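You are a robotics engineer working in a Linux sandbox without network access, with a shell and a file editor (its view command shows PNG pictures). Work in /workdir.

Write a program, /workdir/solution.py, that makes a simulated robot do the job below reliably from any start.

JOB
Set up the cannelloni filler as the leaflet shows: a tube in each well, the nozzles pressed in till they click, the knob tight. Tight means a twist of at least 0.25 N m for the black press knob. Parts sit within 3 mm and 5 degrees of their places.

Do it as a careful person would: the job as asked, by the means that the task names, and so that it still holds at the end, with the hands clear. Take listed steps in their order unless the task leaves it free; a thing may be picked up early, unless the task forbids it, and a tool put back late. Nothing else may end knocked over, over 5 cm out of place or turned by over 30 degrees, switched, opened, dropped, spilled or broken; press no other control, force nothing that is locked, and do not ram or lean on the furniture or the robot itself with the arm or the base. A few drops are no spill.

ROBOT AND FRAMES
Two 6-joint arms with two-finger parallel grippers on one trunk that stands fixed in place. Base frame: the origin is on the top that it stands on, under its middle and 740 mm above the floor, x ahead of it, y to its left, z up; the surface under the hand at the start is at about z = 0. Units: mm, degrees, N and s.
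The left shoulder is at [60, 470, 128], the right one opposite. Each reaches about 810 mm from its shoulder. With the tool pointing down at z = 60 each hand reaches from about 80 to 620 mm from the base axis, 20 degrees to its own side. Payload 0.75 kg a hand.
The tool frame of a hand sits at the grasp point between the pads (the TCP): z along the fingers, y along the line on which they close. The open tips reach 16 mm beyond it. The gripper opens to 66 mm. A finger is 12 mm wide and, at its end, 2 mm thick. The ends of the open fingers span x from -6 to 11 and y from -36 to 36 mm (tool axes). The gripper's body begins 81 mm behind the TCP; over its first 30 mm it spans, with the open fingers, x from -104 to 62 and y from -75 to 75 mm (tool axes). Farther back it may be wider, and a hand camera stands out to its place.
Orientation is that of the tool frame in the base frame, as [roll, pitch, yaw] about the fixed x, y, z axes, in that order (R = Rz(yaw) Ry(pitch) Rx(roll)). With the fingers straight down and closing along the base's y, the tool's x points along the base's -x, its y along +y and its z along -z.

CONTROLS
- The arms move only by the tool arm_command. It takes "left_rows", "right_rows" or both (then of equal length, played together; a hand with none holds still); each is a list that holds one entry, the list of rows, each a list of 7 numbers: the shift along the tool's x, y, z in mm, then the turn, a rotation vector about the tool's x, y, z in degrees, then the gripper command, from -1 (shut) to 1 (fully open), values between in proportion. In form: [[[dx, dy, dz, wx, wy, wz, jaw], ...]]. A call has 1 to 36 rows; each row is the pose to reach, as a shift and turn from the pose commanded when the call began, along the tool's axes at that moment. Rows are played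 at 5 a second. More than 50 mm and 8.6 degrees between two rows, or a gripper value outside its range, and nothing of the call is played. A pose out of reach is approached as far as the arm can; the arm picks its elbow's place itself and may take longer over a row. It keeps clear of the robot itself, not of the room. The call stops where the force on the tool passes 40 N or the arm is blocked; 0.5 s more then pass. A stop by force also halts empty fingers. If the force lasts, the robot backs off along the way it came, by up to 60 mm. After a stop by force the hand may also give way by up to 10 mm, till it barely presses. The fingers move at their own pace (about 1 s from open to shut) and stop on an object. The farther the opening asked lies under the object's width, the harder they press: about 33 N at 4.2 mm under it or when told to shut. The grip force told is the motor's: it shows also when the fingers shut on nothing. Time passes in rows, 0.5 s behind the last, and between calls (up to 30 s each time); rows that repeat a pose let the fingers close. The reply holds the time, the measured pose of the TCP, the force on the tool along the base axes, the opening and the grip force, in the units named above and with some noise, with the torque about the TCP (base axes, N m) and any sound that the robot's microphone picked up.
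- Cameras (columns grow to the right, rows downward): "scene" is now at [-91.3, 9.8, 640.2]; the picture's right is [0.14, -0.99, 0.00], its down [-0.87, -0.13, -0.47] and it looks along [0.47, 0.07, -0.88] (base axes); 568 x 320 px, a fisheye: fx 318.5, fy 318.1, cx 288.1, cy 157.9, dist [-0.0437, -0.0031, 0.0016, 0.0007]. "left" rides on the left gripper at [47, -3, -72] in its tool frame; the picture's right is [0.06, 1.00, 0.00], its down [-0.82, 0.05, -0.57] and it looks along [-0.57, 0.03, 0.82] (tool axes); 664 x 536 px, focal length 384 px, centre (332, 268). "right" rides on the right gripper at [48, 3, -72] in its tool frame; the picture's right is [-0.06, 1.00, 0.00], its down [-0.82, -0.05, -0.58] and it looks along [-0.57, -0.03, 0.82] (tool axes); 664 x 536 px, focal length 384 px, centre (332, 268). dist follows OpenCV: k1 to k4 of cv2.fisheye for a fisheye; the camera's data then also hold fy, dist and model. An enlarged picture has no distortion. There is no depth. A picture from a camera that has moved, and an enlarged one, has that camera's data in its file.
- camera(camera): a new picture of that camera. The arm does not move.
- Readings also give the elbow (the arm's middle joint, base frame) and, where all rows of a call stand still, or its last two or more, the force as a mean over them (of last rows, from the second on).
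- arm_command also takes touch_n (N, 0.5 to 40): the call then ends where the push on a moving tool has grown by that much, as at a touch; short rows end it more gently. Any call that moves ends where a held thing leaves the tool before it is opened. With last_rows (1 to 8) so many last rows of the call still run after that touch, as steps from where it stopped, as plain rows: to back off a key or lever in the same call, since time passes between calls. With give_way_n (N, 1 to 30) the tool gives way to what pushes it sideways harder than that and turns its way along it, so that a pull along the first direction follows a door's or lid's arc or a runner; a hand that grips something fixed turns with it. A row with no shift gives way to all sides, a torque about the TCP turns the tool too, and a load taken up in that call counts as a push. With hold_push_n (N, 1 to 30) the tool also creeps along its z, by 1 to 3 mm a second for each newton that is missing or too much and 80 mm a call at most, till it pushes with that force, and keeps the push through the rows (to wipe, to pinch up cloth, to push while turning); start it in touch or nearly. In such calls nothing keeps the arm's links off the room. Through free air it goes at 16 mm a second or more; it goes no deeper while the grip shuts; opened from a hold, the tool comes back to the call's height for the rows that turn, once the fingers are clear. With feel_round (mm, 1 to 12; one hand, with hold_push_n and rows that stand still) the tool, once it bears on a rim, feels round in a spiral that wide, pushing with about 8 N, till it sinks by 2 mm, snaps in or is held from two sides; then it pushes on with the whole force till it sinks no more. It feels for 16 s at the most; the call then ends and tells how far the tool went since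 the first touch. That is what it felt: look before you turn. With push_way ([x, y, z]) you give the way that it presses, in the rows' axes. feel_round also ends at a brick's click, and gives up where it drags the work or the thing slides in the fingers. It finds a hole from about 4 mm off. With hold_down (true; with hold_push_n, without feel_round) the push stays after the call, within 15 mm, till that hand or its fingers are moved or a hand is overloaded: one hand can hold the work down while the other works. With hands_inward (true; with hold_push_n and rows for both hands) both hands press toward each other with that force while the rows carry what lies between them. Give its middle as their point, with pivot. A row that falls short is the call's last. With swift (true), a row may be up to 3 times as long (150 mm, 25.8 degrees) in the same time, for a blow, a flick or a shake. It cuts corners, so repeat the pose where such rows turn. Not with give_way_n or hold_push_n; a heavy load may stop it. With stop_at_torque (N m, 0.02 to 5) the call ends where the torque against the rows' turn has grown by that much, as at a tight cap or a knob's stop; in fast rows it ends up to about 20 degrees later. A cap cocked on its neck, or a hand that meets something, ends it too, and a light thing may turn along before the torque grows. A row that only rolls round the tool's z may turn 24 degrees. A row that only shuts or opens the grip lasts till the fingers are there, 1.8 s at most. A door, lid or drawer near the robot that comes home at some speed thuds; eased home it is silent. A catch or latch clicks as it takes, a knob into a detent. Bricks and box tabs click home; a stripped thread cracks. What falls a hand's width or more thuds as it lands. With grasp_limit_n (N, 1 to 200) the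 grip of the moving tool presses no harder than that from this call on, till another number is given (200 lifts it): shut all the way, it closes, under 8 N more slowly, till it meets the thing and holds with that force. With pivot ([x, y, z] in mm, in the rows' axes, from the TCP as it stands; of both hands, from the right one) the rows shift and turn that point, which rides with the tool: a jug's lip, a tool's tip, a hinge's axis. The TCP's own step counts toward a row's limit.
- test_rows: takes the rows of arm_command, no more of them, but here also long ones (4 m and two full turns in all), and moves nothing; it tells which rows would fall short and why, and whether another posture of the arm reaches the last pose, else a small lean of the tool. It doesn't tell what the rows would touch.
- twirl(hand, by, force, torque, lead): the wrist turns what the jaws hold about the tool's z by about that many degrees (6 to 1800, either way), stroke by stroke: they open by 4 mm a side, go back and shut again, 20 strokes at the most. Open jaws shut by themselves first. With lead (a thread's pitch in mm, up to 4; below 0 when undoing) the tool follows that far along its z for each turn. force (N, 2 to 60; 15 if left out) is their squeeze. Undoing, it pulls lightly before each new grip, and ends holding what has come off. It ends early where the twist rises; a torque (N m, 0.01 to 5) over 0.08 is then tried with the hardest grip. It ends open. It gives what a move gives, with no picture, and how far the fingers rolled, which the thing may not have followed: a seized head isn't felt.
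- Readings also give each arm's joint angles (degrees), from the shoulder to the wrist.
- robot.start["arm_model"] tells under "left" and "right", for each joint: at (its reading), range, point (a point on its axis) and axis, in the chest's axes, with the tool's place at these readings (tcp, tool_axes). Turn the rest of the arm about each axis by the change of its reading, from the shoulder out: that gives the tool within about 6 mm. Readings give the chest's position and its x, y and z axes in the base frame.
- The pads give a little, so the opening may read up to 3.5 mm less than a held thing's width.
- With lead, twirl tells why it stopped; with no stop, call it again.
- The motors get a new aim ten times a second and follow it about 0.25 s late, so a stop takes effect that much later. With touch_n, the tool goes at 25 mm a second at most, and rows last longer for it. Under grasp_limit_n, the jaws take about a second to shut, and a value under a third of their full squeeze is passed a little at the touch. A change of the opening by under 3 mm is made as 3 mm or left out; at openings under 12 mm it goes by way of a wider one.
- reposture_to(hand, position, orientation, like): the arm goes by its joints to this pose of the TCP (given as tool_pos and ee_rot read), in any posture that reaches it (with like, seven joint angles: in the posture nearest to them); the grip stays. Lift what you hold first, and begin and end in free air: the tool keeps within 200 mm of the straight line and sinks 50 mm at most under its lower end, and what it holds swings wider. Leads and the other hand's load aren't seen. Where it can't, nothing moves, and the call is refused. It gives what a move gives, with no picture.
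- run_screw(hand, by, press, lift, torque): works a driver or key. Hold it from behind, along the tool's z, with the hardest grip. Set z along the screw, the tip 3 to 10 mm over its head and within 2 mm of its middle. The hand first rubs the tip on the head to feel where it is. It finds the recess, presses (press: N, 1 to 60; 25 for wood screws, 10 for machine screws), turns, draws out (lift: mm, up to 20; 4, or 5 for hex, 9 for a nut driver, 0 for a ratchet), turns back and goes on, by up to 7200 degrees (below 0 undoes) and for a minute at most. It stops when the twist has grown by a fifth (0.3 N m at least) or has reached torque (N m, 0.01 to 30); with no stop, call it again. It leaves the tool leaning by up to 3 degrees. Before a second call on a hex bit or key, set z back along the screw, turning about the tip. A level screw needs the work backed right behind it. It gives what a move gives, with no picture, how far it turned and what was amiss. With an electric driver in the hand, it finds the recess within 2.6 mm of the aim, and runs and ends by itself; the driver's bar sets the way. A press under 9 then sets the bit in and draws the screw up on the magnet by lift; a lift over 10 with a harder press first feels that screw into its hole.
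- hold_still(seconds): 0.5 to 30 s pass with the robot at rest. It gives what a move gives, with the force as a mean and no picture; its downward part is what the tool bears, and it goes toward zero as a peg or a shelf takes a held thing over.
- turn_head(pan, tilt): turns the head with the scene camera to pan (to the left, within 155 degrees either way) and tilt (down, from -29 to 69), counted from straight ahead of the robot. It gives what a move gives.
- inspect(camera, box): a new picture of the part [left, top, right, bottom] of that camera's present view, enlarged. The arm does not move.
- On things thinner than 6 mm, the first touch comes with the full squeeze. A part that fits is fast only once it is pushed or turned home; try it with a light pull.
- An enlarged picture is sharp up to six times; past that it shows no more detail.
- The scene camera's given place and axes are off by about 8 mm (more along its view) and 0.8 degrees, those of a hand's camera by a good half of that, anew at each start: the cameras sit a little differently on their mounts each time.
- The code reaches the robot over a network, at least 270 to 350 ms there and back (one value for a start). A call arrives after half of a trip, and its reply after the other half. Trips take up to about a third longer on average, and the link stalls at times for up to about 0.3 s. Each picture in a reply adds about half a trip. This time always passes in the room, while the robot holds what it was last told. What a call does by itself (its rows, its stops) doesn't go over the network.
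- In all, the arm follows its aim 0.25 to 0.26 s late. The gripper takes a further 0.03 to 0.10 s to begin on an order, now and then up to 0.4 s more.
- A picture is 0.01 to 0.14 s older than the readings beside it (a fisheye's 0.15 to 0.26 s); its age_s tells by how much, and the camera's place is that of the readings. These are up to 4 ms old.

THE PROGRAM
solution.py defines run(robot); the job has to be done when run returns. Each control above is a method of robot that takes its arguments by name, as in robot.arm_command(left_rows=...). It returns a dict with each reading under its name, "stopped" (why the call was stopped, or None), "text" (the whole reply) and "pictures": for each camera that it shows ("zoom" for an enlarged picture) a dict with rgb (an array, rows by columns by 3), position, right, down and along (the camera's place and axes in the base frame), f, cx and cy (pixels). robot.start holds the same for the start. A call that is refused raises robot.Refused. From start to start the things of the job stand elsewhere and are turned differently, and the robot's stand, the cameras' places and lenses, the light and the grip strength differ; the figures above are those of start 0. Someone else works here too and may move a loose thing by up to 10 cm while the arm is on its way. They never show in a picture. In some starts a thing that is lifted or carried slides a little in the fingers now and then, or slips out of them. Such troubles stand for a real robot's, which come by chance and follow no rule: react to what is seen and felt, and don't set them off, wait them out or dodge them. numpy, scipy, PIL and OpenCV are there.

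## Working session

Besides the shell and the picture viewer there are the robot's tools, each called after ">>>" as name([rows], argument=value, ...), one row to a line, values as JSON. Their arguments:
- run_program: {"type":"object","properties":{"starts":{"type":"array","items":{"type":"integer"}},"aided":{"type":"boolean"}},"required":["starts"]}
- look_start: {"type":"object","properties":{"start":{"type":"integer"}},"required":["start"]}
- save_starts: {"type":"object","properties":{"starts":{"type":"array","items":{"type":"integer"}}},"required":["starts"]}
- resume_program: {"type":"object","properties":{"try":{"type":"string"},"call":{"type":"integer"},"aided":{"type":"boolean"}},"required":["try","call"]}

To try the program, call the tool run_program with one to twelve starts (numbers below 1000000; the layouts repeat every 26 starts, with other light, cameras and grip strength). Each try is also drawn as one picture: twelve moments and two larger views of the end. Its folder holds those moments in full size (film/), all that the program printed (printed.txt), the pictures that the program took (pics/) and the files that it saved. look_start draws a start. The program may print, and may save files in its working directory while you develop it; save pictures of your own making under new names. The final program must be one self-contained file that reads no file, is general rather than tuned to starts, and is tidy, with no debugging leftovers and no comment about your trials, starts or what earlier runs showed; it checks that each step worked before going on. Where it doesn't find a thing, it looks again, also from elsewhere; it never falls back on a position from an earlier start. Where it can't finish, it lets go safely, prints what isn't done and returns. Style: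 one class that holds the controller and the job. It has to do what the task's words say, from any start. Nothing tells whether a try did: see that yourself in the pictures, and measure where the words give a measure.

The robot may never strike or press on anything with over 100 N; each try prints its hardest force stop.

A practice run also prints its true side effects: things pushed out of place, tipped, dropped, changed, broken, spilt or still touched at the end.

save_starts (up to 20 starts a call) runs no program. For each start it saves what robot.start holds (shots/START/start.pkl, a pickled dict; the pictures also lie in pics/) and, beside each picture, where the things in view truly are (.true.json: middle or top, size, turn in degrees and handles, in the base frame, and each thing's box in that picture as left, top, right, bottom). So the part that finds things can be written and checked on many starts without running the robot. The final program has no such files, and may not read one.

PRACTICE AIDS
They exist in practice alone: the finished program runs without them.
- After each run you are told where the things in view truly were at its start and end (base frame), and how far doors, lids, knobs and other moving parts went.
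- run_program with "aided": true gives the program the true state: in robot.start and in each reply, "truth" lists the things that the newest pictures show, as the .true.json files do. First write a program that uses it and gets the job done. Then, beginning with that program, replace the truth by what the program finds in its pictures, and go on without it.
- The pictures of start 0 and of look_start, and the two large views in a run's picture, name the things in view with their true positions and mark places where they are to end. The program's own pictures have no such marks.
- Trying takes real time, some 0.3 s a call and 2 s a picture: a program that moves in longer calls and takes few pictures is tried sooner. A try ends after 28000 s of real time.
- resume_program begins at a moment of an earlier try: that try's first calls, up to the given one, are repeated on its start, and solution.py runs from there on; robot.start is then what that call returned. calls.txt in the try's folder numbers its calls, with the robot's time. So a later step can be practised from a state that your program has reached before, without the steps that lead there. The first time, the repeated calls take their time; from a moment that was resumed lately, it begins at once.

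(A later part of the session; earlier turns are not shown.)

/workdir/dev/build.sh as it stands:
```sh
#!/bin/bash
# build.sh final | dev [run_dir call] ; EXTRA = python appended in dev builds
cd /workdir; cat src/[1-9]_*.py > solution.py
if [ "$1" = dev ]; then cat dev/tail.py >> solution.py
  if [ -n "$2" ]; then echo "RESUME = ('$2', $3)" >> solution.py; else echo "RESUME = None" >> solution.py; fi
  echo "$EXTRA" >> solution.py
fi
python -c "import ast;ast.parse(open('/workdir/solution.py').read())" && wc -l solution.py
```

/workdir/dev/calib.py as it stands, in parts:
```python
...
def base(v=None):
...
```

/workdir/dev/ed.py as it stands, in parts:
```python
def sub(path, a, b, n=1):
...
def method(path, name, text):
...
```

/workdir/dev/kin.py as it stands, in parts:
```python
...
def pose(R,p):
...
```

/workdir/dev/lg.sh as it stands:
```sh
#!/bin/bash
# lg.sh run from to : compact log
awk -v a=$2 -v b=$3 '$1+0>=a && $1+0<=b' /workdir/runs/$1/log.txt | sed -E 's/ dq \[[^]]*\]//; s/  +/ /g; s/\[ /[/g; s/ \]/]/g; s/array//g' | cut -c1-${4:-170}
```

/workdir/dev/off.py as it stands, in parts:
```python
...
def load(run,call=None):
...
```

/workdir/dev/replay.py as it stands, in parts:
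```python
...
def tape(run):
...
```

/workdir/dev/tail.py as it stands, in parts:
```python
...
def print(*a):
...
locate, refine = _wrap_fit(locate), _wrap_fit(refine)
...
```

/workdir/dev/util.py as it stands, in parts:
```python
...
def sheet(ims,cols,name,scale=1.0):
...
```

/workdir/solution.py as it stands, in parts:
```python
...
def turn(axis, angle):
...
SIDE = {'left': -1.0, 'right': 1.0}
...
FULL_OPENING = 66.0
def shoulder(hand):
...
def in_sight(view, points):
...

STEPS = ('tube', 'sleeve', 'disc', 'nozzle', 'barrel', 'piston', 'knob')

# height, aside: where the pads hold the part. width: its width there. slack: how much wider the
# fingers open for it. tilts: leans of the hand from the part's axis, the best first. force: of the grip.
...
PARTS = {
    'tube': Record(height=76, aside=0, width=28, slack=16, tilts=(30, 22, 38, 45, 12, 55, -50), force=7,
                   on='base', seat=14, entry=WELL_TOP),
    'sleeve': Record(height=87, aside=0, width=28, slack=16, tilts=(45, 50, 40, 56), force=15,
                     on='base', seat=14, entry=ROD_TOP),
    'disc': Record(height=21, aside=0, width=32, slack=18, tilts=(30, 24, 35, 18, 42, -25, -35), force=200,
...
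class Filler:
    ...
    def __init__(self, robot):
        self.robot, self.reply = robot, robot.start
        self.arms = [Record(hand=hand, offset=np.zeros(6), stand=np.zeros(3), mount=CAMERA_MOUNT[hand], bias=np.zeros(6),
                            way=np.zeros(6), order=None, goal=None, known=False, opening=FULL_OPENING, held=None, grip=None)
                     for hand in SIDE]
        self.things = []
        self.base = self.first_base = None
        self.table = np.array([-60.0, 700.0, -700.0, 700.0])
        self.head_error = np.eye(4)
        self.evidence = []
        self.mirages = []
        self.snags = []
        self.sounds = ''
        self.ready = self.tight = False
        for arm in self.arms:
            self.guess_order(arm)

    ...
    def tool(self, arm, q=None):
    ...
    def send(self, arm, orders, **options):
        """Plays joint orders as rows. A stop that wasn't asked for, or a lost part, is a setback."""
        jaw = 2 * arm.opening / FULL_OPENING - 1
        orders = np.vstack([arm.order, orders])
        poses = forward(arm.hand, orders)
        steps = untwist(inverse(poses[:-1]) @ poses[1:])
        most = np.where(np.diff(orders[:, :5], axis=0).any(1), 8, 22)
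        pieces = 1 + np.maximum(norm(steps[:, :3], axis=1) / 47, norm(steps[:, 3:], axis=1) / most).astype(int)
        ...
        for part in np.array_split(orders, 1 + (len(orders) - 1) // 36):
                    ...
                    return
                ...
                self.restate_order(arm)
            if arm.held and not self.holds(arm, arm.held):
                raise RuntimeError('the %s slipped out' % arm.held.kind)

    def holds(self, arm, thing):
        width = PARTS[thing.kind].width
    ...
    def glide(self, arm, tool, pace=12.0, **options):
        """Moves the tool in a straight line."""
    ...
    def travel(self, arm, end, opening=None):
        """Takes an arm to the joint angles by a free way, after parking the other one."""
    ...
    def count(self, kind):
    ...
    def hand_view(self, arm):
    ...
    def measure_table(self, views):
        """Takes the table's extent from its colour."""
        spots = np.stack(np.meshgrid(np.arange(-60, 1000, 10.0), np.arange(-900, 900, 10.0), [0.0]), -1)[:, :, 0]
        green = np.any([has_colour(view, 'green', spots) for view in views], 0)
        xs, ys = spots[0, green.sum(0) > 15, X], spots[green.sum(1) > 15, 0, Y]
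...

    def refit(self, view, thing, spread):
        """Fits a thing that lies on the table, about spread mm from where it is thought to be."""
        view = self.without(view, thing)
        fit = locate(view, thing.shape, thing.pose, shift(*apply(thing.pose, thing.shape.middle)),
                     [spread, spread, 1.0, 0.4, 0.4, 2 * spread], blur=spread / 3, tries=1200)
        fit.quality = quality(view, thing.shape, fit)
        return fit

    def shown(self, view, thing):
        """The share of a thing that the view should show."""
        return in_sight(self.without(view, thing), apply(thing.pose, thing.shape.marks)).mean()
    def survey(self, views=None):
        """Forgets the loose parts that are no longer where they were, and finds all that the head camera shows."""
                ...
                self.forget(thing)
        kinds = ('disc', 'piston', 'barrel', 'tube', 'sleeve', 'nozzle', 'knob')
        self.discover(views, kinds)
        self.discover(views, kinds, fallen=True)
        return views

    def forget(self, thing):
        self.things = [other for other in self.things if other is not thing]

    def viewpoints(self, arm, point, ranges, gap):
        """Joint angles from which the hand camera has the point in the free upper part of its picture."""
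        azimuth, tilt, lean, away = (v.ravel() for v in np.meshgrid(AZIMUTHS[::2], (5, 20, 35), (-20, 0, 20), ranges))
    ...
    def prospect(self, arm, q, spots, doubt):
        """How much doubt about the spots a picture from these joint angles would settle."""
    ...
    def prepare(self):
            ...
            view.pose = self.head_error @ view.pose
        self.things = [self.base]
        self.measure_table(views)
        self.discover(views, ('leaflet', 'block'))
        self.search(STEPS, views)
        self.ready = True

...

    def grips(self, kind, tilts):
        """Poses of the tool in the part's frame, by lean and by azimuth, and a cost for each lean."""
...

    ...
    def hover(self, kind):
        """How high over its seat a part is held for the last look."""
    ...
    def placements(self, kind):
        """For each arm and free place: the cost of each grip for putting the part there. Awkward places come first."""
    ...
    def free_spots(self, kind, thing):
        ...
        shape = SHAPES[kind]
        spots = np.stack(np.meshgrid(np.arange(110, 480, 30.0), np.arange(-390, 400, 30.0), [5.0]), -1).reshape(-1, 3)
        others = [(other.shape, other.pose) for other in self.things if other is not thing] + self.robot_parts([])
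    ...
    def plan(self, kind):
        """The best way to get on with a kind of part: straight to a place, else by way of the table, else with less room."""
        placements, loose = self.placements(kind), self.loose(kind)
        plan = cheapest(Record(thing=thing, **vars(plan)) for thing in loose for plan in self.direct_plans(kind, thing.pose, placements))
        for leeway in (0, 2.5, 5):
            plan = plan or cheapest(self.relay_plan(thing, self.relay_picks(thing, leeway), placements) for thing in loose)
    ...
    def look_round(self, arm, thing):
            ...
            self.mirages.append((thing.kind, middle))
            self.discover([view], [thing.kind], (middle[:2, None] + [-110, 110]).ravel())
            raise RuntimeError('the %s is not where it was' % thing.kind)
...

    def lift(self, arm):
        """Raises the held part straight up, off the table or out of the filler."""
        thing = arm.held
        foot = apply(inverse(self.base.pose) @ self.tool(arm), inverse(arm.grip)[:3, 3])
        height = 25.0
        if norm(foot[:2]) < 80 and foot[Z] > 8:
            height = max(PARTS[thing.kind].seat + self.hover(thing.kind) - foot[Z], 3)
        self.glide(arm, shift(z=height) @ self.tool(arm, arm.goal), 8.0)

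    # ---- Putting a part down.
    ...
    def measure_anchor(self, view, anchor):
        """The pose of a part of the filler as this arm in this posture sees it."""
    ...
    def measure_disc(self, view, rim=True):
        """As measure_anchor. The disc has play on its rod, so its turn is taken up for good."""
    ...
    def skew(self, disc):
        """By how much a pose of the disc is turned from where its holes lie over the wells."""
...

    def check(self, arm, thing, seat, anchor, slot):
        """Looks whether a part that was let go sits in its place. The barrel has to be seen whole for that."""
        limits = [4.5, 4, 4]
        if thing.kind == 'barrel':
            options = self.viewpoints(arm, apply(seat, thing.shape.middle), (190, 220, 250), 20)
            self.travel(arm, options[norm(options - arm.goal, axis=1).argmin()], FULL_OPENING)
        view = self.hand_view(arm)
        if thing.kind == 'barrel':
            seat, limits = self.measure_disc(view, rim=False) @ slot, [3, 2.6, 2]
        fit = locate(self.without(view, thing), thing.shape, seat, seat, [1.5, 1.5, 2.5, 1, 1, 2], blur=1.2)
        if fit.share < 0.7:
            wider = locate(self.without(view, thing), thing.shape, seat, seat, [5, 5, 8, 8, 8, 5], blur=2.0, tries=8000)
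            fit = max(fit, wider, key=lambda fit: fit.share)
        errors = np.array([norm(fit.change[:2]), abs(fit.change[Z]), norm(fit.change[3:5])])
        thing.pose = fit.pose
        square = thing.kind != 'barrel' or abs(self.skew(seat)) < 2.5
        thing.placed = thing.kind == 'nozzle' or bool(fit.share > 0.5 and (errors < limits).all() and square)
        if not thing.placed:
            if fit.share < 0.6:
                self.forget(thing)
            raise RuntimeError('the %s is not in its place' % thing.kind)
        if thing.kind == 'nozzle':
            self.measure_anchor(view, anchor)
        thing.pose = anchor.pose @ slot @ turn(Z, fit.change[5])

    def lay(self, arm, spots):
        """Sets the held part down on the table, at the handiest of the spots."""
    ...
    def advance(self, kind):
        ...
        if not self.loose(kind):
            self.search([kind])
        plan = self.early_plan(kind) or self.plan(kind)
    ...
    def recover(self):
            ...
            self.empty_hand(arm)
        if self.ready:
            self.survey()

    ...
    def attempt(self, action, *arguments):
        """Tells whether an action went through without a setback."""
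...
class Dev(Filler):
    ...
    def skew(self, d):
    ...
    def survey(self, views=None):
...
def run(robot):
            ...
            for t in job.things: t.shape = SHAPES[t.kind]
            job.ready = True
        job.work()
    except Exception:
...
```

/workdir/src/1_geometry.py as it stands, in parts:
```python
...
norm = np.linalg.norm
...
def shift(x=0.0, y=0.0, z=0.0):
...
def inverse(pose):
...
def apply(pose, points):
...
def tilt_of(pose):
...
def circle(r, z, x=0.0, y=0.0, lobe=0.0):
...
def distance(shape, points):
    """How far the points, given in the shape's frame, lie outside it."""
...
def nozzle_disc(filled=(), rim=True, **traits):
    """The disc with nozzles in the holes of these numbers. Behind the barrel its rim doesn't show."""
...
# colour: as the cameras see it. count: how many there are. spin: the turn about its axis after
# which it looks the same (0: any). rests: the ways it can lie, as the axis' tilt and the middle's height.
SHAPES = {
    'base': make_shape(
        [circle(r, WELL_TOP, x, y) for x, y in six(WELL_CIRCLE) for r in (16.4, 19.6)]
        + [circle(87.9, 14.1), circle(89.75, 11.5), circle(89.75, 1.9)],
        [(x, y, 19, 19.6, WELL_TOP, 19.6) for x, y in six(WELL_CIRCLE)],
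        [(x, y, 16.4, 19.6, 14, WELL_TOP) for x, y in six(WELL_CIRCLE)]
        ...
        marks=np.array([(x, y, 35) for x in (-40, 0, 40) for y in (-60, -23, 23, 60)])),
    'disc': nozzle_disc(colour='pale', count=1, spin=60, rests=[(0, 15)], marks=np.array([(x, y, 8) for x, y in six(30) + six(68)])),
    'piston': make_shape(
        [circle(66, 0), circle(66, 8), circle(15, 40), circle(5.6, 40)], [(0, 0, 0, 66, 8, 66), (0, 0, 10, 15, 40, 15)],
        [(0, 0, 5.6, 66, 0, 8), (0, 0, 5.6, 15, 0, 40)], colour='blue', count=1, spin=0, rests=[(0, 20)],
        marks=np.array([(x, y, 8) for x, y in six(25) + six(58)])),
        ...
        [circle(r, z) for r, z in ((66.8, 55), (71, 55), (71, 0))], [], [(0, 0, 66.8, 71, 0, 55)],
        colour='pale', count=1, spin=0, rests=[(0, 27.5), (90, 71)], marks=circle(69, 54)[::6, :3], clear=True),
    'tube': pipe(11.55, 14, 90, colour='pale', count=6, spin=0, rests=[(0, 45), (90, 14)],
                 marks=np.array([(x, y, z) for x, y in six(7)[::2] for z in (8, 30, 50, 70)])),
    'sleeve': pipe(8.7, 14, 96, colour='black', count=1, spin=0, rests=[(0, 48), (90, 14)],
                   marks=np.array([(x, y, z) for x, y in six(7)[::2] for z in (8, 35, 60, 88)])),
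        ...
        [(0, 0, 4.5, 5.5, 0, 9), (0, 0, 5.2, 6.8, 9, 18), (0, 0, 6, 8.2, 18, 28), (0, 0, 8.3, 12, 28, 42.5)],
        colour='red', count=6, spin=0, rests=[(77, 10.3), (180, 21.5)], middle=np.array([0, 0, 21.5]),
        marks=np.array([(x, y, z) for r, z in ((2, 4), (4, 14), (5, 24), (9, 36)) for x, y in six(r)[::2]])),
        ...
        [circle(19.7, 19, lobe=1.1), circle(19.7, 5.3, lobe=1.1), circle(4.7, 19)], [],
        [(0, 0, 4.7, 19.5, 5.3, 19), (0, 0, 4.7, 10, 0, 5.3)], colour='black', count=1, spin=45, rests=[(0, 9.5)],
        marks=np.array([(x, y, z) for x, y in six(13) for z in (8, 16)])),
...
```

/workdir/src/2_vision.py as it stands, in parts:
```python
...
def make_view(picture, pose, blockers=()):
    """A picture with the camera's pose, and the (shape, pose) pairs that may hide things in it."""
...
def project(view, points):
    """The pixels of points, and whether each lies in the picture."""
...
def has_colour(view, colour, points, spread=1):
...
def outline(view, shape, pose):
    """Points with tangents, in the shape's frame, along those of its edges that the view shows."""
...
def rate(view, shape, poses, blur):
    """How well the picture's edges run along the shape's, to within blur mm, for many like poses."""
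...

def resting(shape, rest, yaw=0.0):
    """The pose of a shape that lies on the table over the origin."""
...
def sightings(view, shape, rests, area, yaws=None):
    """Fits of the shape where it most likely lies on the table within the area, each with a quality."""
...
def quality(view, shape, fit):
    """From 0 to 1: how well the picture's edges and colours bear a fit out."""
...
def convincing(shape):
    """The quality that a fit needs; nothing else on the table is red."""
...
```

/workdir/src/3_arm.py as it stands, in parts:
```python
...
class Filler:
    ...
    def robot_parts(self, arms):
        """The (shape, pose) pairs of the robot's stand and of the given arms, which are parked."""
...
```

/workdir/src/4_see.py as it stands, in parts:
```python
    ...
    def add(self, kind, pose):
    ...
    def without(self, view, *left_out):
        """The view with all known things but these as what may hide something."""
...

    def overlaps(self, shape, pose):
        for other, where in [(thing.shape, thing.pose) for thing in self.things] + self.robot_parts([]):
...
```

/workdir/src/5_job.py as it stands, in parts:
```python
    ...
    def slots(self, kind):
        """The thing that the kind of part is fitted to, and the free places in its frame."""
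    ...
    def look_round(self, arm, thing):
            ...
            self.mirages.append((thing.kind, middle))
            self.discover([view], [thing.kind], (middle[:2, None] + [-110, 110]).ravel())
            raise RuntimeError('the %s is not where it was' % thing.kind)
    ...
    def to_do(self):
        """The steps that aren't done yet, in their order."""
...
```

View /workdir/v/a.png

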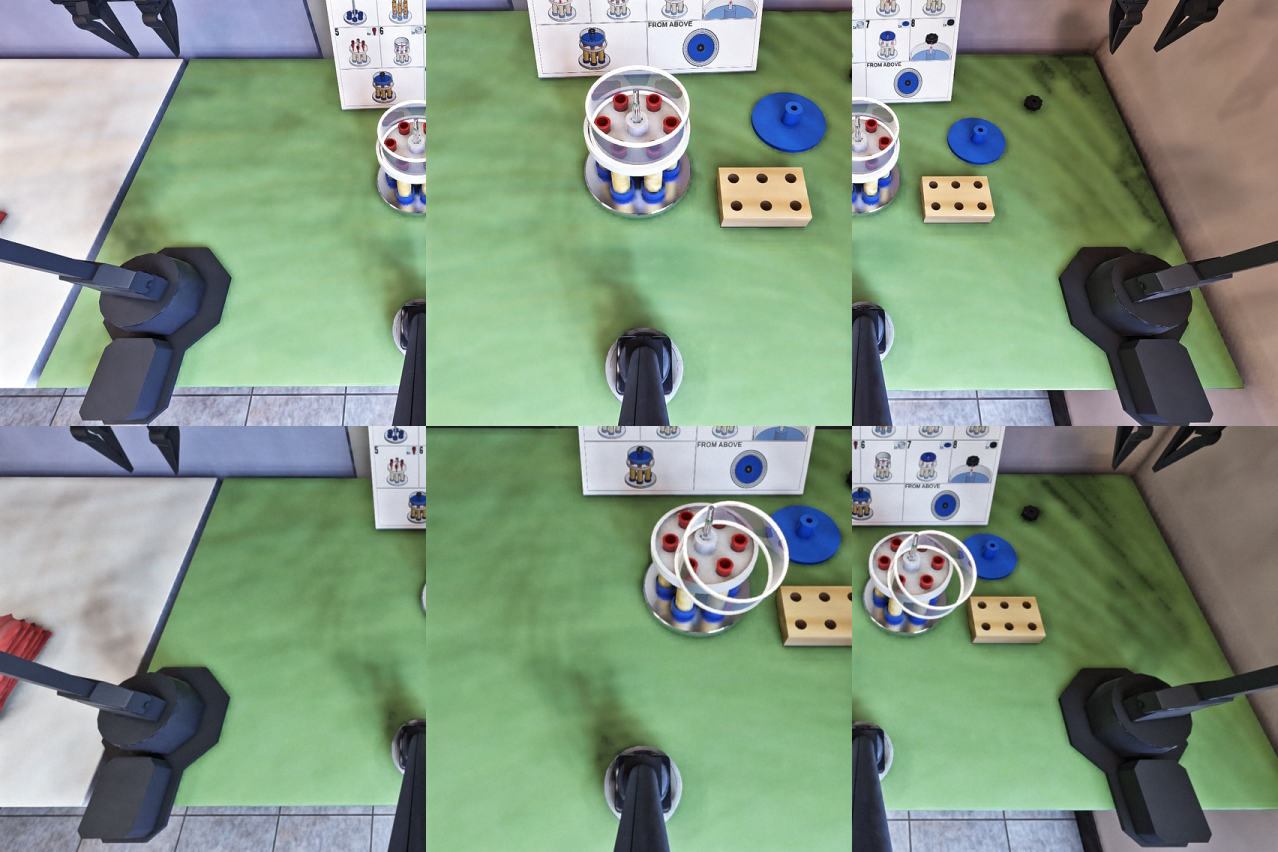

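```bash
cd /workdir && grep -h -m2 SURVEY runs/0[12]*/log.txt | grep -o "bas\[[^]]*\] lea\[[^]]*\]" | sed -E 's/ +/ /g' | sort | uniq -c | awk '{$1="";print}' | paste - - - ; ls shots | head -40 | tr '\n' ' '; cat > /tmp/a.py <<'E'
import sys; sys.path.insert(0,'/workdir/dev')
from off import *
from util import sheet
run='023_start4'
job=load(run)
T=tape(run); next(T)
views=[]
for n,nm,k,r in T:
    if nm=='inspect' and n<12:
        p=r['pictures']['zoom']; pose=shift(*p['position']); pose[:3,:3]=np.c_[p['right'],p['down'],p['along']]
        views.append(make_view(p,job.head_error@pose,job.robot_parts(job.arms)))
print(job.table)
sh=SHAPES['leaflet']; ims=[]
for v in views:
    v.blockers=v.blockers+[(job.base.shape,job.base.pose)]
    im=v.rgb.copy()
    for f in sightings(v,sh,sh.rests,job.table,np.arange(-9,10,3)):
        print(f.pose[:3,3],'%.2f %d q %.2f'%(f.share,f.count,f.quality))
        for u in project(v,apply(f.pose,outline(v,sh,f.pose)[:,:3]))[0]: cv2.circle(im,tuple(int(x) for x in u.round()),1,(255,0,255),-1)
    ims.append(im); print()
sheet(ims,3,'a',0.75)
E
cd /tmp && mkdir -p ov && python /tmp/a.py
```

```text
 bas[ 280 -101 19] lea[ 497 -103 0]	 bas[ 320 -103 20] lea[539 -92 1]	 bas[ 338 -104 20] lea[ 553 -111 0]
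 bas[ 338 -105 20] lea[ 553 -111 0]	 bas[ 339 -105 20] lea[ 553 -111 0]	 bas[275 -38 20] lea[483 -43 1]
 bas[277 -90 20] lea[493 -92 1]	 bas[289 -48 21] lea[502 -61 0]	 bas[315 -91 19] lea[533 -75 0]
 bas[316 -91 19] lea[533 -75 0]	 bas[316 -91 20] lea[533 -75 0]	 bas[319 9 20] lea[533 -13 0]
 bas[319 9 20] lea[534 -14 1]	 bas[320 13 20] lea[721 455 0]	 bas[320 9 20] lea[533 -14 0]
 bas[321 1 19] lea[531 -19 -1]	 bas[321 11 20] lea[533 -6 1]	 bas[322 -91 20] lea[ 541 -111 1]
 bas[322 21 19] lea[528 -52 0]	 bas[323 -91 20] lea[542 -75 1]	 bas[323 7 20] lea[728 454 0]
 bas[324 -91 20] lea[535 -94 0]	 bas[324 -91 20] lea[541 -74 0]	 bas[324 -91 20] lea[542 -74 1]
 bas[324 -91 20] lea[542 -75 1]	 bas[324 -92 19] lea[540 -91 0]	 bas[324 -92 19] lea[541 -91 0]
 bas[325 -91 20] lea[535 -94 0]	 bas[325 -91 20] lea[536 -94 0]	 bas[325 -91 20] lea[541 -93 0]
 bas[325 -92 20] lea[540 -91 0]	 bas[325 -94 20] lea[544 -79 1]	 bas[326 -91 20] lea[543 -92 0]
 bas[326 -92 20] lea[544 -94 0]	 bas[327 -84 20] lea[547 -87 1]	 bas[328 -83 20] lea[547 -87 1]
 bas[331 8 20] lea[541 -71 0]	 bas[334 -99 21] lea[ 558 -124 0]	 bas[336 -85 19] lea[557 -90 1]
 bas[336 6 22] lea[559 -15 1]	 bas[336 6 23] lea[559 -15 1]	 bas[339 7 20] lea[559 -15 1]
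 bas[339 7 20] lea[560 -24 0]	 bas[339 8 20] lea[559 -15 1]	
0 1 10 11 12 2 3 4 5 6 7 8 9 [0] [ -60.  730. -630.  650.]
[0] [728.46 453.96   0.06] 1.00 78 q 0.93
[0] [730.58 504.94   0.11] 0.69 48 q 0.61
[0] [728.32 490.11   0.07] 0.73 53 q 0.58
[0] [717.5  451.64   0.16] 0.92 73 q 0.76
[0] 
[0] [538.16 -11.37   0.91] 0.97 110 q 0.93
[0] [532.15 -15.28  -0.31] 0.74 85 q 0.65
[0] [689.63 -42.67   0.06] 0.89 68 q 0.73
[0] [689.53 -26.7    0.04] 0.88 67 q 0.71
[0] 
[0] [ 727.92 -473.41    0.05] 0.89 63 q 0.72
[0] [ 709.45 -469.27   -0.02] 0.64 46 q 0.33
[0] [ 729.49 -462.31    0.11] 0.56 40 q 0.35
[0] [ 724.69 -343.83   -0.01] 0.52 51 q 0.32
[0] 
```

View /workdir/v/a.png

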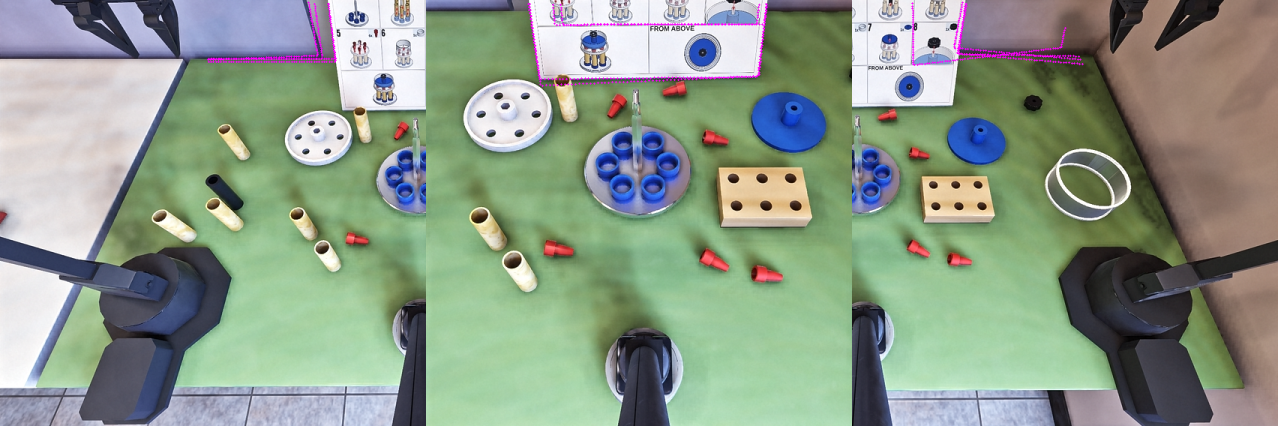

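```bash
cd /workdir && cp -r src /tmp/src_ctx6_start && cat > /tmp/e.py <<'E'
import sys; sys.path.insert(0,'/workdir/dev')
from ed import *
method('v','sightings','''
def grid(area, spacing):
    return np.stack(np.meshgrid(np.arange(*area[:2], spacing), np.arange(*area[2:], spacing), [0.0]), -1).reshape(-1, 3)


def spacing_for(shape):
    return 3.0 if shape.radius < 60 else 5.0


def relief(things, area):
    """A function that tells how high the (shape, pose) pairs rise at points of the area: -inf where there is none."""
    cells = grid(area, 2.0)
    heights = np.full(len(cells), -np.inf, np.float32)
    for shape, pose in things:
        skin = apply(pose, shape.skin)
        near = np.flatnonzero(((cells > skin.min(0)) & (cells < skin.max(0)))[:, :2].all(1))
        for z in np.arange(1, skin[:, Z].max(), 2) if len(near) else ():
            inside = near[distance(shape, apply(inverse(pose), cells[near] + [0, 0, z])) < 0.5]
            heights[inside] = heights[inside].clip(z + 1)
    heights = heights.reshape(-1, len(np.arange(*area[:2], 2.0)))
    return lambda x, y: heights[((y - area[2] + 1) / 2).astype(int).clip(0, heights.shape[0] - 1),
                                ((x - area[0] + 1) / 2).astype(int).clip(0, heights.shape[1] - 1)]


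def table_poses(view, shape, rests, area, yaws=None):
    """The ways that the shape may lie on the table: each a pose over the origin, and its likely shifts."""
    spacing = spacing_for(shape)
    spots = grid(area, spacing)
    for rest in rests:
        period = {0: shape.spin, 180: shape.spin, 90: 180}.get(rest[0], 360)
        hub = np.array([0, 0, rest[1]]) if rest[0] else apply(resting(shape, rest), shape.marks[0])
        spread = 2 * int(view.f * (spacing + shape.spin / 8) / norm(view.pose[:3, 3])) + 3
        likely = spots[has_colour(view, shape.colour, spots + hub, spread)] if shape.radius < 60 else spots[project(view, spots)[1]]
        for yaw in np.arange(0, max(period, 1), 120 * spacing / shape.radius) if yaws is None else yaws:
            yield resting(shape, rest, yaw), likely


def perched_poses(view, shape, things, area):
    """As table_poses, for the ways that it may lie on the other things or lean on them."""
    spacing, small = spacing_for(shape), shape.radius < 60
    ground = relief(things, area + shape.radius * np.array([-1, 1, -1, 1]))
    spots = grid(area, spacing)
    columns = spots[:, None] + np.arange(10, 200, 6)[:, None] * [0, 0, 1]
    spots = spots[(has_colour(view, shape.colour, columns) if small else project(view, columns)[1]).any(1)].astype(np.float32)
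    step = 140 * spacing / shape.radius
    for tilt in np.arange(0, shape.lean + step / 2, step) if len(spots) else ():
        for yaw in np.linspace(0, 360, 1 + int(360 * abs(np.sin(np.radians(tilt))) / step), endpoint=False):
            pose = resting(shape, (tilt, 0), yaw)
            x, y, z = apply(pose, shape.skin).astype(np.float32).T
            under = z < np.percentile(z, 60)
            heights = (ground(spots[:, :1] + x[under], spots[:, 1:2] + y[under]) - z[under]).max(1)
            yield pose, np.c_[spots[:, :2], heights.clip(-z.min())][heights > -z.min() - 3]


def sightings(view, shape, candidates, sigma):
    """Fits of the shape at the likeliest of the candidates, each with a quality."""
    scored = []
    for pose, likely in candidates:
        marks = apply(pose, shape.marks)
        near = likely[has_colour(view, shape.colour, likely[:, None] + marks[::len(marks) // 2], 5).any(1)]
        share = has_colour(view, shape.colour, near[:, None] + marks, 5).mean(1)
        keep = share > max(0.45, 0.7 * share.max(initial=0) if shape.count == 1 else 0)
        near, share = near[keep], share[keep]
        cells = (near[:, :2] // 90) @ [1, 1000]
        for cell in np.unique(cells):
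            order = np.flatnonzero(cells == cell)
            order = order[np.argsort(-share[order], kind='stable')][:300]
            poses = shift(*near[order].T) @ pose
            scores = rate(view, shape, poses, 0.7 * spacing_for(shape)) * share[order]
            scored += [(scores[i], poses[i]) for i in np.argsort(-scores)[:10] if scores[i] > 0.15]
    fits, taken = [], []
    for _, pose in sorted(scored, key=lambda pair: -pair[0]):
        middle = apply(pose, shape.middle)
        if len(fits) < shape.count + 3 and all(norm(middle - other) > 14 for other in taken):
            taken.append(middle)
            fits.append(refine(view, shape, pose, shift(*middle), sigma, reaches=(5, 4, 3, 3, 2, 2)))
            fits[-1].quality = quality(view, shape, fits[-1])
    return fits
''')
method('v','unexplained','''
def unexplained(view, shape, twins=False):
    """The pixels of the shape's colour, less those of large known things that could be mistaken for it, or also of its twins."""
    mask = view.colours[shape.colour].astype(np.uint8)
    for other, pose in view.blockers:
        large = min(shape.radius, other.radius) > 60 and not getattr(other, 'clear', False)
        if large and getattr(other, 'colour', None) == shape.colour or twins and other is shape:
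            pixels = project(view, apply(pose, other.skin))[0].clip(-3000, 3000)
            cv2.fillConvexPoly(mask, cv2.convexHull(pixels.astype(np.int32)), 0)
    return mask > 0
''')
E
python /tmp/e.py; bash dev/lg.sh 023_start8 512 548 200 | grep -v "restate" | tail -22
```

```text
514 RECOVER Setback: the barrel is not where it was.
515 park/cross l 31 pad [372.9 419.2 287.5] err [2.9 -1. -2.6] F [3.8 -0.3 -1.] w 26.0 0.0
518 SURVEY bas[321 11 20] lea[533 -6 1] blo[264 -191 18] pis[442 -172 20] kno[526 -358 6]
518 ADVANCE barrel cpu 116 wall 1691
521 SURVEY bas[321 11 20] lea[533 -6 1] blo[264 -191 18] pis[442 -172 20] kno[526 -358 6]
522 travel/cross l 33 pad [488.3 83.1 202.5] err [3.8 -2.2 0.3] F [-0.8 0.9 1.5] w 66.0 0.1
525 travel/cross l 39 pad [195.5 533.3 200.1] err [1.9 -1.7 -2.] F [4.7 0.2 0.9] w 66.0 0.1
527 park/cross l 9 pad [371.1 419.3 286.7] err [1.1 -0.9 -3.5] F [-5.3 0.9 -4.4] w 66.0 0.1
528 travel/cross r 15 pad [230.2 -559.1 201.9] err [0.5 0.2 0.7] F [5. 0.6 1.2] w 66.0 0.1
530 travel/cross r 35 pad [634.8 -332.8 186.2] err [-0.6 0.8 -0.2] F [-10.7 0. -2.2] w 66.0 0.1
532 park/cross r 24 pad [382.1 -419.7 286.2] err [1. -0.2 -0.2] F [5.9 0.1 2.8] w 66.0 0.1
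533 travel/cross l 26 pad [619.5 341.7 178.] err [1.3 -1.8 -2.7] F [-7.2 0.5 -1.] w 66.0 0.1
535 park/cross l 26 pad [371.6 419.3 286.3] err [1.6 -0.9 -3.8] F [5.3 0.1 1.7] w 66.0 0.1
536 travel/cross r 26 pad [93. -81.6 208.] err [0.3 0.7 0.9] F [0.3 4.9 1.9] w 66.0 0.1
538 park/cross r 26 pad [381.5 -418.6 285.4] err [0.4 0.9 -1.] F [-4.7 -1.3 -4.] w 66.0 0.0
539 travel/cross l 21 pad [625.1 560.4 203.3] err [0.7 -1.2 -4.2] F [-10.1 -1.6 -3.5] w 66.0 0.1
541 park/cross l 21 pad [372.6 418.4 288.3] err [2.6 -1.8 -1.8] F [7. -0.1 3.6] w 66.0 0.0
542 travel/cross r 12 pad [610.7 -562.4 207.5] err [-0.3 -1.2 0.4] F [-10.7 0.2 -3.3] w 66.0 0.0
544 park/cross r 12 pad [381.3 -419.6 287.] err [0.2 -0.1 0.6] F [5.7 0.6 2.5] w 66.0 0.1
546 travel/cross l 39 pad [72.6 623.3 215.4] err [0.9 -1.8 -1.8] F [0. 2.4 2.5] w 66.0 0.0
547 SETBACK Setback: no free way for the left arm.
547 RECOVER Setback: no free way for the left arm.
```

```bash
cd /workdir && cat > /tmp/e.py <<'E'
import sys; sys.path.insert(0,'/workdir/dev')
from ed import *
sub('g',"""rests: the ways it can lie, as the axis' tilt and the middle's height.
""","""rests: the ways it can lie on the table, as the axis' tilt and the
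# middle's height. lean: the greatest tilt at which it is looked for on other things.
""")
sub('g',"'disc': nozzle_disc(colour='pale', count=1, spin=60, rests=[(0, 15)], marks=","'disc': nozzle_disc(colour='pale', count=1, spin=60, rests=[(0, 15)], lean=45,\n                        marks=")
sub('g',"colour='blue', count=1, spin=0, rests=[(0, 20)],","colour='blue', count=1, spin=0, rests=[(0, 20)], lean=45,")
sub('g',"rests=[(0, 27.5), (90, 71)], marks","rests=[(0, 27.5), (90, 71)], lean=60, marks")
sub('g',"rests=[(0, 45), (90, 14)],","rests=[(0, 45), (90, 14)], lean=90,")
sub('g',"rests=[(0, 48), (90, 14)],","rests=[(0, 48), (90, 14)], lean=90,")
sub('g',"rests=[(77, 10.3), (180, 21.5)], middle","rests=[(77, 10.3), (180, 21.5)], lean=180, middle")
sub('g',"spin=45, rests=[(0, 9.5)],","spin=45, rests=[(0, 9.5)], lean=50,")
sub('v',"def resting(shape, rest, yaw=0.0):",'''def at_rest(shape, pose):
    """Whether a pose is one in which the shape lies on the table."""
    return any(abs(tilt_of(pose) - tilt) < 4 and abs(apply(pose, shape.middle)[Z] - height) < 4 for tilt, height in shape.rests)


def resting(shape, rest, yaw=0.0):''')
sub('v',"def spacing_for(shape):","""def area_round(point, reach):
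    return (point[:2, None] + [-reach, reach]).ravel()


def spacing_for(shape):""")
method('s','overlaps','''
    def collides(self, shape, pose):
        """Whether a thing at the pose would stick in a wall or in another thing."""
        skin = apply(pose, shape.skin)
        if skin[:, X].max() > self.table[1] + 15 or skin[:, Y].min() < self.table[2] - 15:
            return True
        for other, where in [(thing.shape, thing.pose) for thing in self.things] + self.robot_parts([]):
            between = inverse(where) @ pose
            if norm(apply(between, shape.centre) - other.centre) < shape.radius + other.radius:
                inner, outer = (s.centre + 0.75 * (s.skin - s.centre) for s in (shape, other))
                if min(distance(other, apply(between, inner)).min(), distance(shape, apply(inverse(between), outer)).min()) < -0.5:
                    return True
                if norm(apply(between, shape.middle) - other.middle) < 18:
                    return True
        return False

    def table_fits(self, view, kind, rests, area):
        shape = SHAPES[kind]
        view.colours = {shape.colour: unexplained(view, shape)}
        poses = table_poses(view, shape, rests, area, np.arange(-9, 10, 3) if kind == 'leaflet' else None)
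        fits = sightings(view, shape, poses, [4, 4, 0.5, 0.2, 0.2, 10])
        return [fit for fit in fits if not self.collides(shape, fit.pose)]

    def standing(self, view, kind, area):
        """Fits of a kind of thing as it is set out on the table."""
        return self.table_fits(view, kind, SHAPES[kind].rests[:1], area)

    def fallen(self, view, kind, area):
        return self.table_fits(view, kind, SHAPES[kind].rests[1:], area)

    def seated(self, view, kind, area):
        """Fits of a lost part that has dropped into one of its places."""
        if kind not in self.lost or kind != self.to_do()[0]:
            return []
        (anchor, slots), shape = self.slots(kind), SHAPES[kind]
        fits = [locate(view, shape, seat, seat, [1.5, 1.5, 3, 1.5, 1.5, 8], blur=1.5, tries=1200) for seat in anchor.pose @ slots]
        for fit in fits:
            fit.quality = quality(view, shape, fit)
        return [fit for fit in fits if fit.share > 0.7]

    def perched(self, view, kind, area):
        """Fits of a lost part that lies on other things, near where it was lost."""
        if kind not in self.lost:
            return []
        shape = SHAPES[kind]
        view.colours = {shape.colour: unexplained(view, shape, twins=True)}
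        under = [(thing.shape, thing.pose) for thing in self.things if thing.kind != 'leaflet']
        fits = sightings(view, shape, perched_poses(view, shape, under, area_round(self.lost[kind], 150)), [4, 4, 4, 6, 6, 10])
        return [fit for fit in fits if fit.share > 0.7]
''')
method('s','discover','''
    def discover(self, views, kinds, area=None):
        """Adds the things of these kinds that the views show and that aren't known yet."""
        for finder in (self.standing, self.fallen, self.seated, self.perched):
            for kind in filter(self.missing, kinds):
                fits = [fit for view in views for fit in finder(self.without(view), kind, self.table if area is None else area)]
                shape, found = SHAPES[kind], []
                for fit in sorted(fits, key=lambda fit: -fit.quality):
                    middle = apply(fit.pose, shape.middle)
                    taken = found + [where for what, where in self.mirages if what == kind and len(views) > 1]
                    if fit.quality > convincing(shape) and self.missing(kind) and all(norm(middle - where) > 18 for where in taken):
                        self.add(kind, fit.pose)
                        found.append(middle)
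''')
E
python /tmp/e.py; grep -n "count(" src/*.py
```

```text
src/4_see.py:8:    def count(self, kind):
src/4_see.py:156:            if all(self.count(kind) == SHAPES[kind].count for kind in kinds):
src/4_see.py:260:            if self.count('base'):
```

```bash
cd /workdir && cat > /tmp/e.py <<'E'
import sys; sys.path.insert(0,'/workdir/dev')
from ed import *
method('s','collides','''
    def collides(self, shape, pose):
        """Whether a thing at the pose would stick in a wall or in another thing; off the table, in one of its kind."""
        skin = apply(pose, shape.skin)
        if skin[:, X].max() > self.table[1] + 15 or skin[:, Y].min() < self.table[2] - 15:
            return True
        others = [(thing.shape, thing.pose) for thing in self.things if thing.shape is shape or at_rest(shape, pose)]
        for other, where in others + self.robot_parts([]):
            between = inverse(where) @ pose
            if norm(apply(between, shape.centre) - other.centre) < shape.radius + other.radius:
                inner, outer = (s.centre + 0.75 * (s.skin - s.centre) for s in (shape, other))
                if min(distance(other, apply(between, inner)).min(), distance(shape, apply(inverse(between), outer)).min()) < -0.5:
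                    return True
                if norm(apply(between, shape.middle) - other.middle) < 18:
                    return True
        return False
''')
sub('s',"""        fits = sightings(view, shape, poses, [4, 4, 0.5, 0.2, 0.2, 10])
        return [fit for fit in fits if not self.collides(shape, fit.pose)]
""","""        return sightings(view, shape, poses, [4, 4, 0.5, 0.2, 0.2, 10])
""")
method('s','discover','''
    def discover(self, views, kinds, area=None):
        """Adds the things of these kinds that the views show and that aren't known yet."""
        for finder in (self.standing, self.fallen, self.seated, self.perched):
            for kind in filter(self.missing, kinds):
                fits = [fit for view in views for fit in finder(self.without(view), kind, self.table if area is None else area)]
                shape = SHAPES[kind]
                for fit in sorted(fits, key=lambda fit: -fit.quality):
                    middle = apply(fit.pose, shape.middle)
                    mirage = len(views) > 1 and any(kind == what and norm(middle - where) < 10 for what, where in self.mirages)
                    if fit.quality > convincing(shape) and self.missing(kind) and not (mirage or self.collides(shape, fit.pose)):
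                        self.add(kind, fit.pose)
''')
method('s','count','''
    def missing(self, kind):
        return SHAPES[kind].count - sum(thing.kind == kind for thing in self.things)
''')
sub('s',"if self.count('base'):","if not self.missing('base'):")
sub('s',"""        spots = np.stack(np.meshgrid(np.arange(-60, 1000, 10.0), np.arange(-900, 900, 10.0), [0.0]), -1)[:, :, 0]
""","""        spots = grid([-60, 1000, -900, 900], 10).reshape(180, -1, 3)
""")
method('s','refit','''
    def refit(self, view, thing, spread):
        """Fits a loose thing, about spread mm from where it is thought to be."""
        view = self.without(view, thing)
        rise, lean = (1.0, 0.4) if at_rest(thing.shape, thing.pose) else (spread, spread)
        fit = locate(view, thing.shape, thing.pose, shift(*apply(thing.pose, thing.shape.middle)),
                     [spread, spread, rise, lean, lean, 2 * spread], blur=spread / 3, tries=1200)
        fit.quality = quality(view, thing.shape, fit)
        return fit
''')
sub('s',"""        kinds = ('disc', 'piston', 'barrel', 'tube', 'sleeve', 'nozzle', 'knob')
        self.discover(views, kinds)
        self.discover(views, kinds, fallen=True)
""","""        self.discover(views, LARGE_FIRST)
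""")
sub('a',"STEPS = ('tube', 'sleeve', 'disc', 'nozzle', 'barrel', 'piston', 'knob')\n","STEPS = ('tube', 'sleeve', 'disc', 'nozzle', 'barrel', 'piston', 'knob')\nLARGE_FIRST = ('disc', 'piston', 'barrel', 'tube', 'sleeve', 'nozzle', 'knob')\n")
method('s','forget','''
    def forget(self, thing):
        self.things = [other for other in self.things if other is not thing]
        self.lost[thing.kind] = apply(thing.pose, thing.shape.middle)
''')
sub('a',"        self.mirages = []\n","        self.lost = {}\n        self.mirages = []\n")
method('s','search','''
    def doubts(self, views):
        """Spots on the table and on the things, and how much each is worth a look after these views."""
        spots = grid(self.table, 15)
        spots[:, Z] = relief([(thing.shape, thing.pose) for thing in self.things if thing.kind != 'leaflet'],
                             self.table)(spots[:, X], spots[:, Y]).clip(0) + 10
        for shape, pose in [(thing.shape, thing.pose) for thing in self.things] + self.robot_parts([]):
            spots = spots[distance(shape, apply(inverse(pose), spots)) > 8]
        spots = spots[(spots[:, X] > 0) & (np.min([norm(spots - shoulder(hand), axis=1) for hand in SIDE], 0) < 720)]
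        doubt = np.where(np.any([in_sight(self.without(view), spots) for view in views], 0), 0.01, 1.0)
        doubt /= 1 + (norm(spots - self.base.pose[:3, 3], axis=1) / 200) ** 2
        for kind in filter(self.missing, self.lost):
            doubt += (0.3 + doubt) / (1 + (norm((spots - self.lost[kind])[:, :2], axis=1) / 100) ** 4)
        return spots, doubt

    def search(self, views=None):
        """Looks for missing parts: with the head camera, then with the hands where that one can't see."""
        spots, doubt = self.doubts(self.survey(views))
        for _ in range(14):
            if not any(map(self.missing, STEPS)):
                return
            best = spots[np.argmax([doubt[norm(spots - spot, axis=1) < 70].sum() for spot in spots])]
            options = [(arm, q) for arm in self.arms for q in self.viewpoints(arm, best, (220, 300), 20)]
            arm, q = max(options, key=lambda option: self.prospect(*option, spots, doubt), default=(None, None))
            if arm and self.attempt(self.travel, arm, q, FULL_OPENING):
                view = self.hand_view(arm)
                self.discover([view], LARGE_FIRST)
                doubt[in_sight(self.without(view), spots)] *= 0.05
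            doubt[norm(spots - best, axis=1) < 40] *= 0.2
        self.mirages = []
''')
sub('s',"""        self.things = [self.base]
""","""        self.things, self.lost = [self.base], {}
""")
sub('s',"self.search(STEPS, views)","self.search(views)")
sub('j',"self.search([kind])","self.search()")
sub('j',"""        if self.ready:
            self.survey()""","""        if self.ready:
            self.search()""")
sub('j',"(middle[:2, None] + [-110, 110]).ravel()","area_round(middle, 120)")
sub('j',"spots = np.stack(np.meshgrid(np.arange(110, 480, 30.0), np.arange(-390, 400, 30.0), [5.0]), -1).reshape(-1, 3)","spots = grid([110, 480, -390, 400], 30) + [0, 0, 5]")
sub('j',"""        if arm.held and not self.holds(arm, arm.held):
            self.forget(arm.held)
""","""        if arm.held and not self.holds(arm, arm.held):
            arm.held.pose = self.tool(arm) @ inverse(arm.grip)
            self.forget(arm.held)
""")
sub('j',"""        placements, loose = self.placements(kind), self.loose(kind)
""","""        placements, loose = self.placements(kind), self.loose(kind)
        loose = [thing for thing in loose if self.on_filler(thing.shape, thing.pose)] or loose
""")
sub('j',"""    def grips(self, kind, tilts):""","""    def on_filler(self, shape, pose):
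        return norm((apply(pose, shape.middle) - self.base.pose[:3, 3])[:2]) < 100 and not at_rest(shape, pose)

    def grips(self, kind, tilts):""")
method('j','lift','''
    def lift(self, arm):
        """Raises the held part straight up, off the table or out of the filler."""
        thing, height = arm.held, 25.0
        pose = self.tool(arm) @ inverse(arm.grip)
        if self.on_filler(thing.shape, pose):
            height = max(PARTS[thing.kind].seat + self.hover(thing.kind) - apply(pose, thing.shape.skin)[:, Z].min(), 3)
        self.glide(arm, shift(z=height) @ self.tool(arm, arm.goal), 8.0)
''')
method('j','check','''
    def check(self, arm, thing, seat, anchor, slot):
        """Looks whether a part that was let go sits in its place. The barrel has to be seen whole for that."""
        limits, square = [4.5, 4, 4], True
        if thing.kind == 'barrel':
            options = self.viewpoints(arm, apply(seat, thing.shape.middle), (190, 220, 250), 20)
            self.travel(arm, options[norm(options - arm.goal, axis=1).argmin()], FULL_OPENING)
        view = self.hand_view(arm)
        if thing.kind == 'barrel':
            disc = self.measure_disc(view, rim=False)
            seat, limits, square = disc @ slot, [3, 2.6, 3], abs(self.skew(disc)) < 2.5
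        fit = locate(self.without(view, thing), thing.shape, seat, seat, [1.5, 1.5, 2.5, 1, 1, 2], blur=1.2)
        if fit.share < 0.7:
            wider = locate(self.without(view, thing), thing.shape, seat, seat, [5, 5, 8, 8, 8, 5], blur=2.0, tries=8000)
            fit = wider if wider.share > fit.share + 0.12 else fit
        errors = np.array([norm(fit.change[:2]), abs(fit.change[Z]), norm(fit.change[3:5])])
        thing.pose = fit.pose
        thing.placed = thing.kind == 'nozzle' or bool(fit.share > 0.48 and (errors < limits).all() and square)
        if not thing.placed:
            if fit.share < 0.6:
                self.forget(thing)
            raise RuntimeError('the %s is not in its place' % thing.kind)
        if thing.kind == 'nozzle':
            self.measure_anchor(view, anchor)
        thing.pose = anchor.pose @ slot @ turn(Z, fit.change[5])
''')
sub('t',"            job.ready = True\n","            job.ready = True\n")
E
python /tmp/e.py; bash dev/build.sh dev; cat > /tmp/a.py <<'E'
import sys,time; sys.path.insert(0,'/workdir/dev')
from off import *
from util import sheet
def headviews(job,run,last):
    T=tape(run); next(T); views=[]
    for n,nm,k,r in T:
        if nm=='inspect' and last-3<n<=last:
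            p=r['pictures']['zoom']; pose=shift(*p['position']); pose[:3,:3]=np.c_[p['right'],p['down'],p['along']]
            views.append(make_view(p,job.head_error@pose,job.robot_parts(job.arms))); truth=r.get('truth')
    return views,truth
import solution
solution.overlay=lambda *a:None
ims=[]
for run,ck,last,lost in (('023_start7',548,548,[300,-110,220]),('023_start8',482,482,[320,10,200]),('023_start4',652,652,[320,10,150])):
    job=load(run,ck); job.lost={'barrel':np.array(lost,float)}
    job.things=[t for t in job.things if t.kind!='barrel']
    views,truth=headviews(job,run,last); print(len(views))
    for f in (job.standing,job.fallen,job.seated,job.perched):
        t=time.time(); fits=[(fit,v) for v in views for fit in f(job.without(v),'barrel',job.table)]
        print(f.__name__,'%.1fs'%(time.time()-t),[(apply(x.pose,SHAPES['barrel'].middle).round(),round(float(tilt_of(x.pose))),round(x.share,2),round(float(x.quality),2),job.collides(SHAPES['barrel'],x.pose)) for x,v in fits if x.quality>.35])
    print([t for t in truth if 'barrel' in str(t)])
E
cd /tmp && ls /workdir/runs/023_start7/ck | sort -n | tail -5; ls /workdir/runs/023_start8/ck | sort -n | tail -6; python /tmp/a.py | sed 's/np.float64//g; s/array//g'
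```

```text
1847 solution.py
510.pkl
537.pkl
548.pkl
587.pkl
596.pkl
466.pkl
482.pkl
518.pkl
552.pkl
586.pkl
620.pkl
[0] 3
[0] standing 0.4s []
[0] fallen 4.7s [(([720., 158.,  71.]), 90, (0.73), 0.42, True)]
[0] seated 0.4s []
[0] perched 8.5s [(([ 441., -186.,   70.]), 45, (0.85), 0.7, False), (([ 301., -126.,  211.]), 45, (0.77), 0.53, False), (ar
[0] [{'name': 'clear barrel', 'centre': [278.0, -118.0, 149.0], 'size': [142.0, 142.0, 55.0], 'yaw': 121.0, 'tilt': 15, 'foot_top_z': [103.0, 194.0]}]
[0] 3
[0] standing 0.4s []
[0] fallen 4.9s []
[0] seated 0.6s [(([322.,  12., 146.]), 1, (0.85), 0.76, False), (([322.,  11., 146.]), 2, (0.85), 0.74, False), (([322
[0] perched 6.7s [(([310., -71., 188.]), 45, (0.75), 0.58, False), (([300., -76., 198.]), 45, (0.71), 0.5, False), (([3
[0] [{'name': 'clear barrel', 'centre': [327.0, 11.0, 145.0], 'size': [142.0, 142.0, 55.0], 'yaw': -90.0, 'tilt': 0, 'foot_top_z': [118.0, 173.0]}]
[0] 3
[0] standing 0.7s []
[0] fallen 7.0s [(([727.,  80.,  71.]), 89, (0.87), 0.56, True), (([713.,  81.,  71.]), 90, (0.85), 0.47, True), (([605
[0] seated 0.6s [(([323.,   6., 146.]), 2, (0.72), 0.62, False), (([322.,   6., 146.]), 1, (0.78), 0.68, False)]
[0] perched 15.2s [(([298.,  58., 211.]), 45, (0.76), 0.54, False), (([317.,  44., 192.]), 45, (0.7), 0.54, False), (([
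[0] [{'name': 'clear barrel', 'centre': [324.0, 8.0, 145.0], 'size': [142.0, 142.0, 55.0], 'yaw': 176.0, 'tilt': 0, 'foot_top_z': [118.0, 173.0]}]
```

```bash
cd /workdir && cat > dev/stray.py <<'E'
import sys,time; sys.path.insert(0,'/workdir/dev')
from off import *
from util import sheet
import solution
solution.overlay=lambda *a:None
import builtins; print=builtins.print
def headviews(job,run,last):
    T=tape(run); next(T); views=[]
    for n,nm,k,r in T:
        if nm=='inspect' and last-3<n<=last:
            p=r['pictures']['zoom']; pose=shift(*p['position']); pose[:3,:3]=np.c_[p['right'],p['down'],p['along']]
            views.append(make_view(p,job.head_error@pose,job.robot_parts(job.arms))); truth=r.get('truth')
    return views,truth
def draw(v,shape,pose,half=110,z=2):
    im=cv2.resize(v.rgb,None,fx=z,fy=z,interpolation=cv2.INTER_CUBIC)
    for u in project(v,apply(pose,outline(v,shape,pose)[:,:3]))[0]: cv2.circle(im,tuple(int(x) for x in ((u+.5)*z).round()),1,(255,0,255),-1)
    c=(project(v,apply(pose,shape.middle))[0]*z).astype(int).clip(half*z,np.array(im.shape[1::-1])-half*z)
    return im[c[1]-half*z:c[1]+half*z,c[0]-half*z:c[0]+half*z]
def brief(x,shape): return '%s t%.0f sh%.2f n%d q%.2f'%(apply(x.pose,shape.middle).round().astype(int),tilt_of(x.pose),x.share,x.count,x.quality)
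E
cat > /tmp/a.py <<'E'
import sys; sys.path.insert(0,'/workdir/dev')
from stray import *
run='023_start7'
job=load(run,548); job.lost={'barrel':np.array([300,-110,220.])}
views,truth=headviews(job,run,548); sh=SHAPES['barrel']; ims=[]
for v in views[1:]:
    w=job.without(v); w.colours = {sh.colour: unexplained(w, sh, twins=True)}
    under = [(thing.shape, thing.pose) for thing in job.things if thing.kind != 'leaflet']
    for f in sightings(w, sh, perched_poses(w, sh, under, area_round(job.lost['barrel'], 150)), [4, 4, 4, 6, 6, 10]):
        print(brief(f,sh)); ims.append(draw(w,sh,f.pose))
sheet(ims,4,'a',0.7)
E
cd /tmp; python /tmp/a.py
```

```text
[ 441 -186   70] t45 sh0.85 n205 q0.70
[ 280 -111  151] t16 sh0.68 n189 q0.42
[ 265 -106  174] t36 sh0.61 n172 q0.28
[ 301 -126  211] t45 sh0.77 n220 q0.53
[ 438 -184   72] t45 sh0.86 n207 q0.71
[320 -89 191] t45 sh0.83 n230 q0.67
[ 321 -111  190] t45 sh0.87 n242 q0.68
[321 -69 190] t45 sh0.83 n228 q0.65
```

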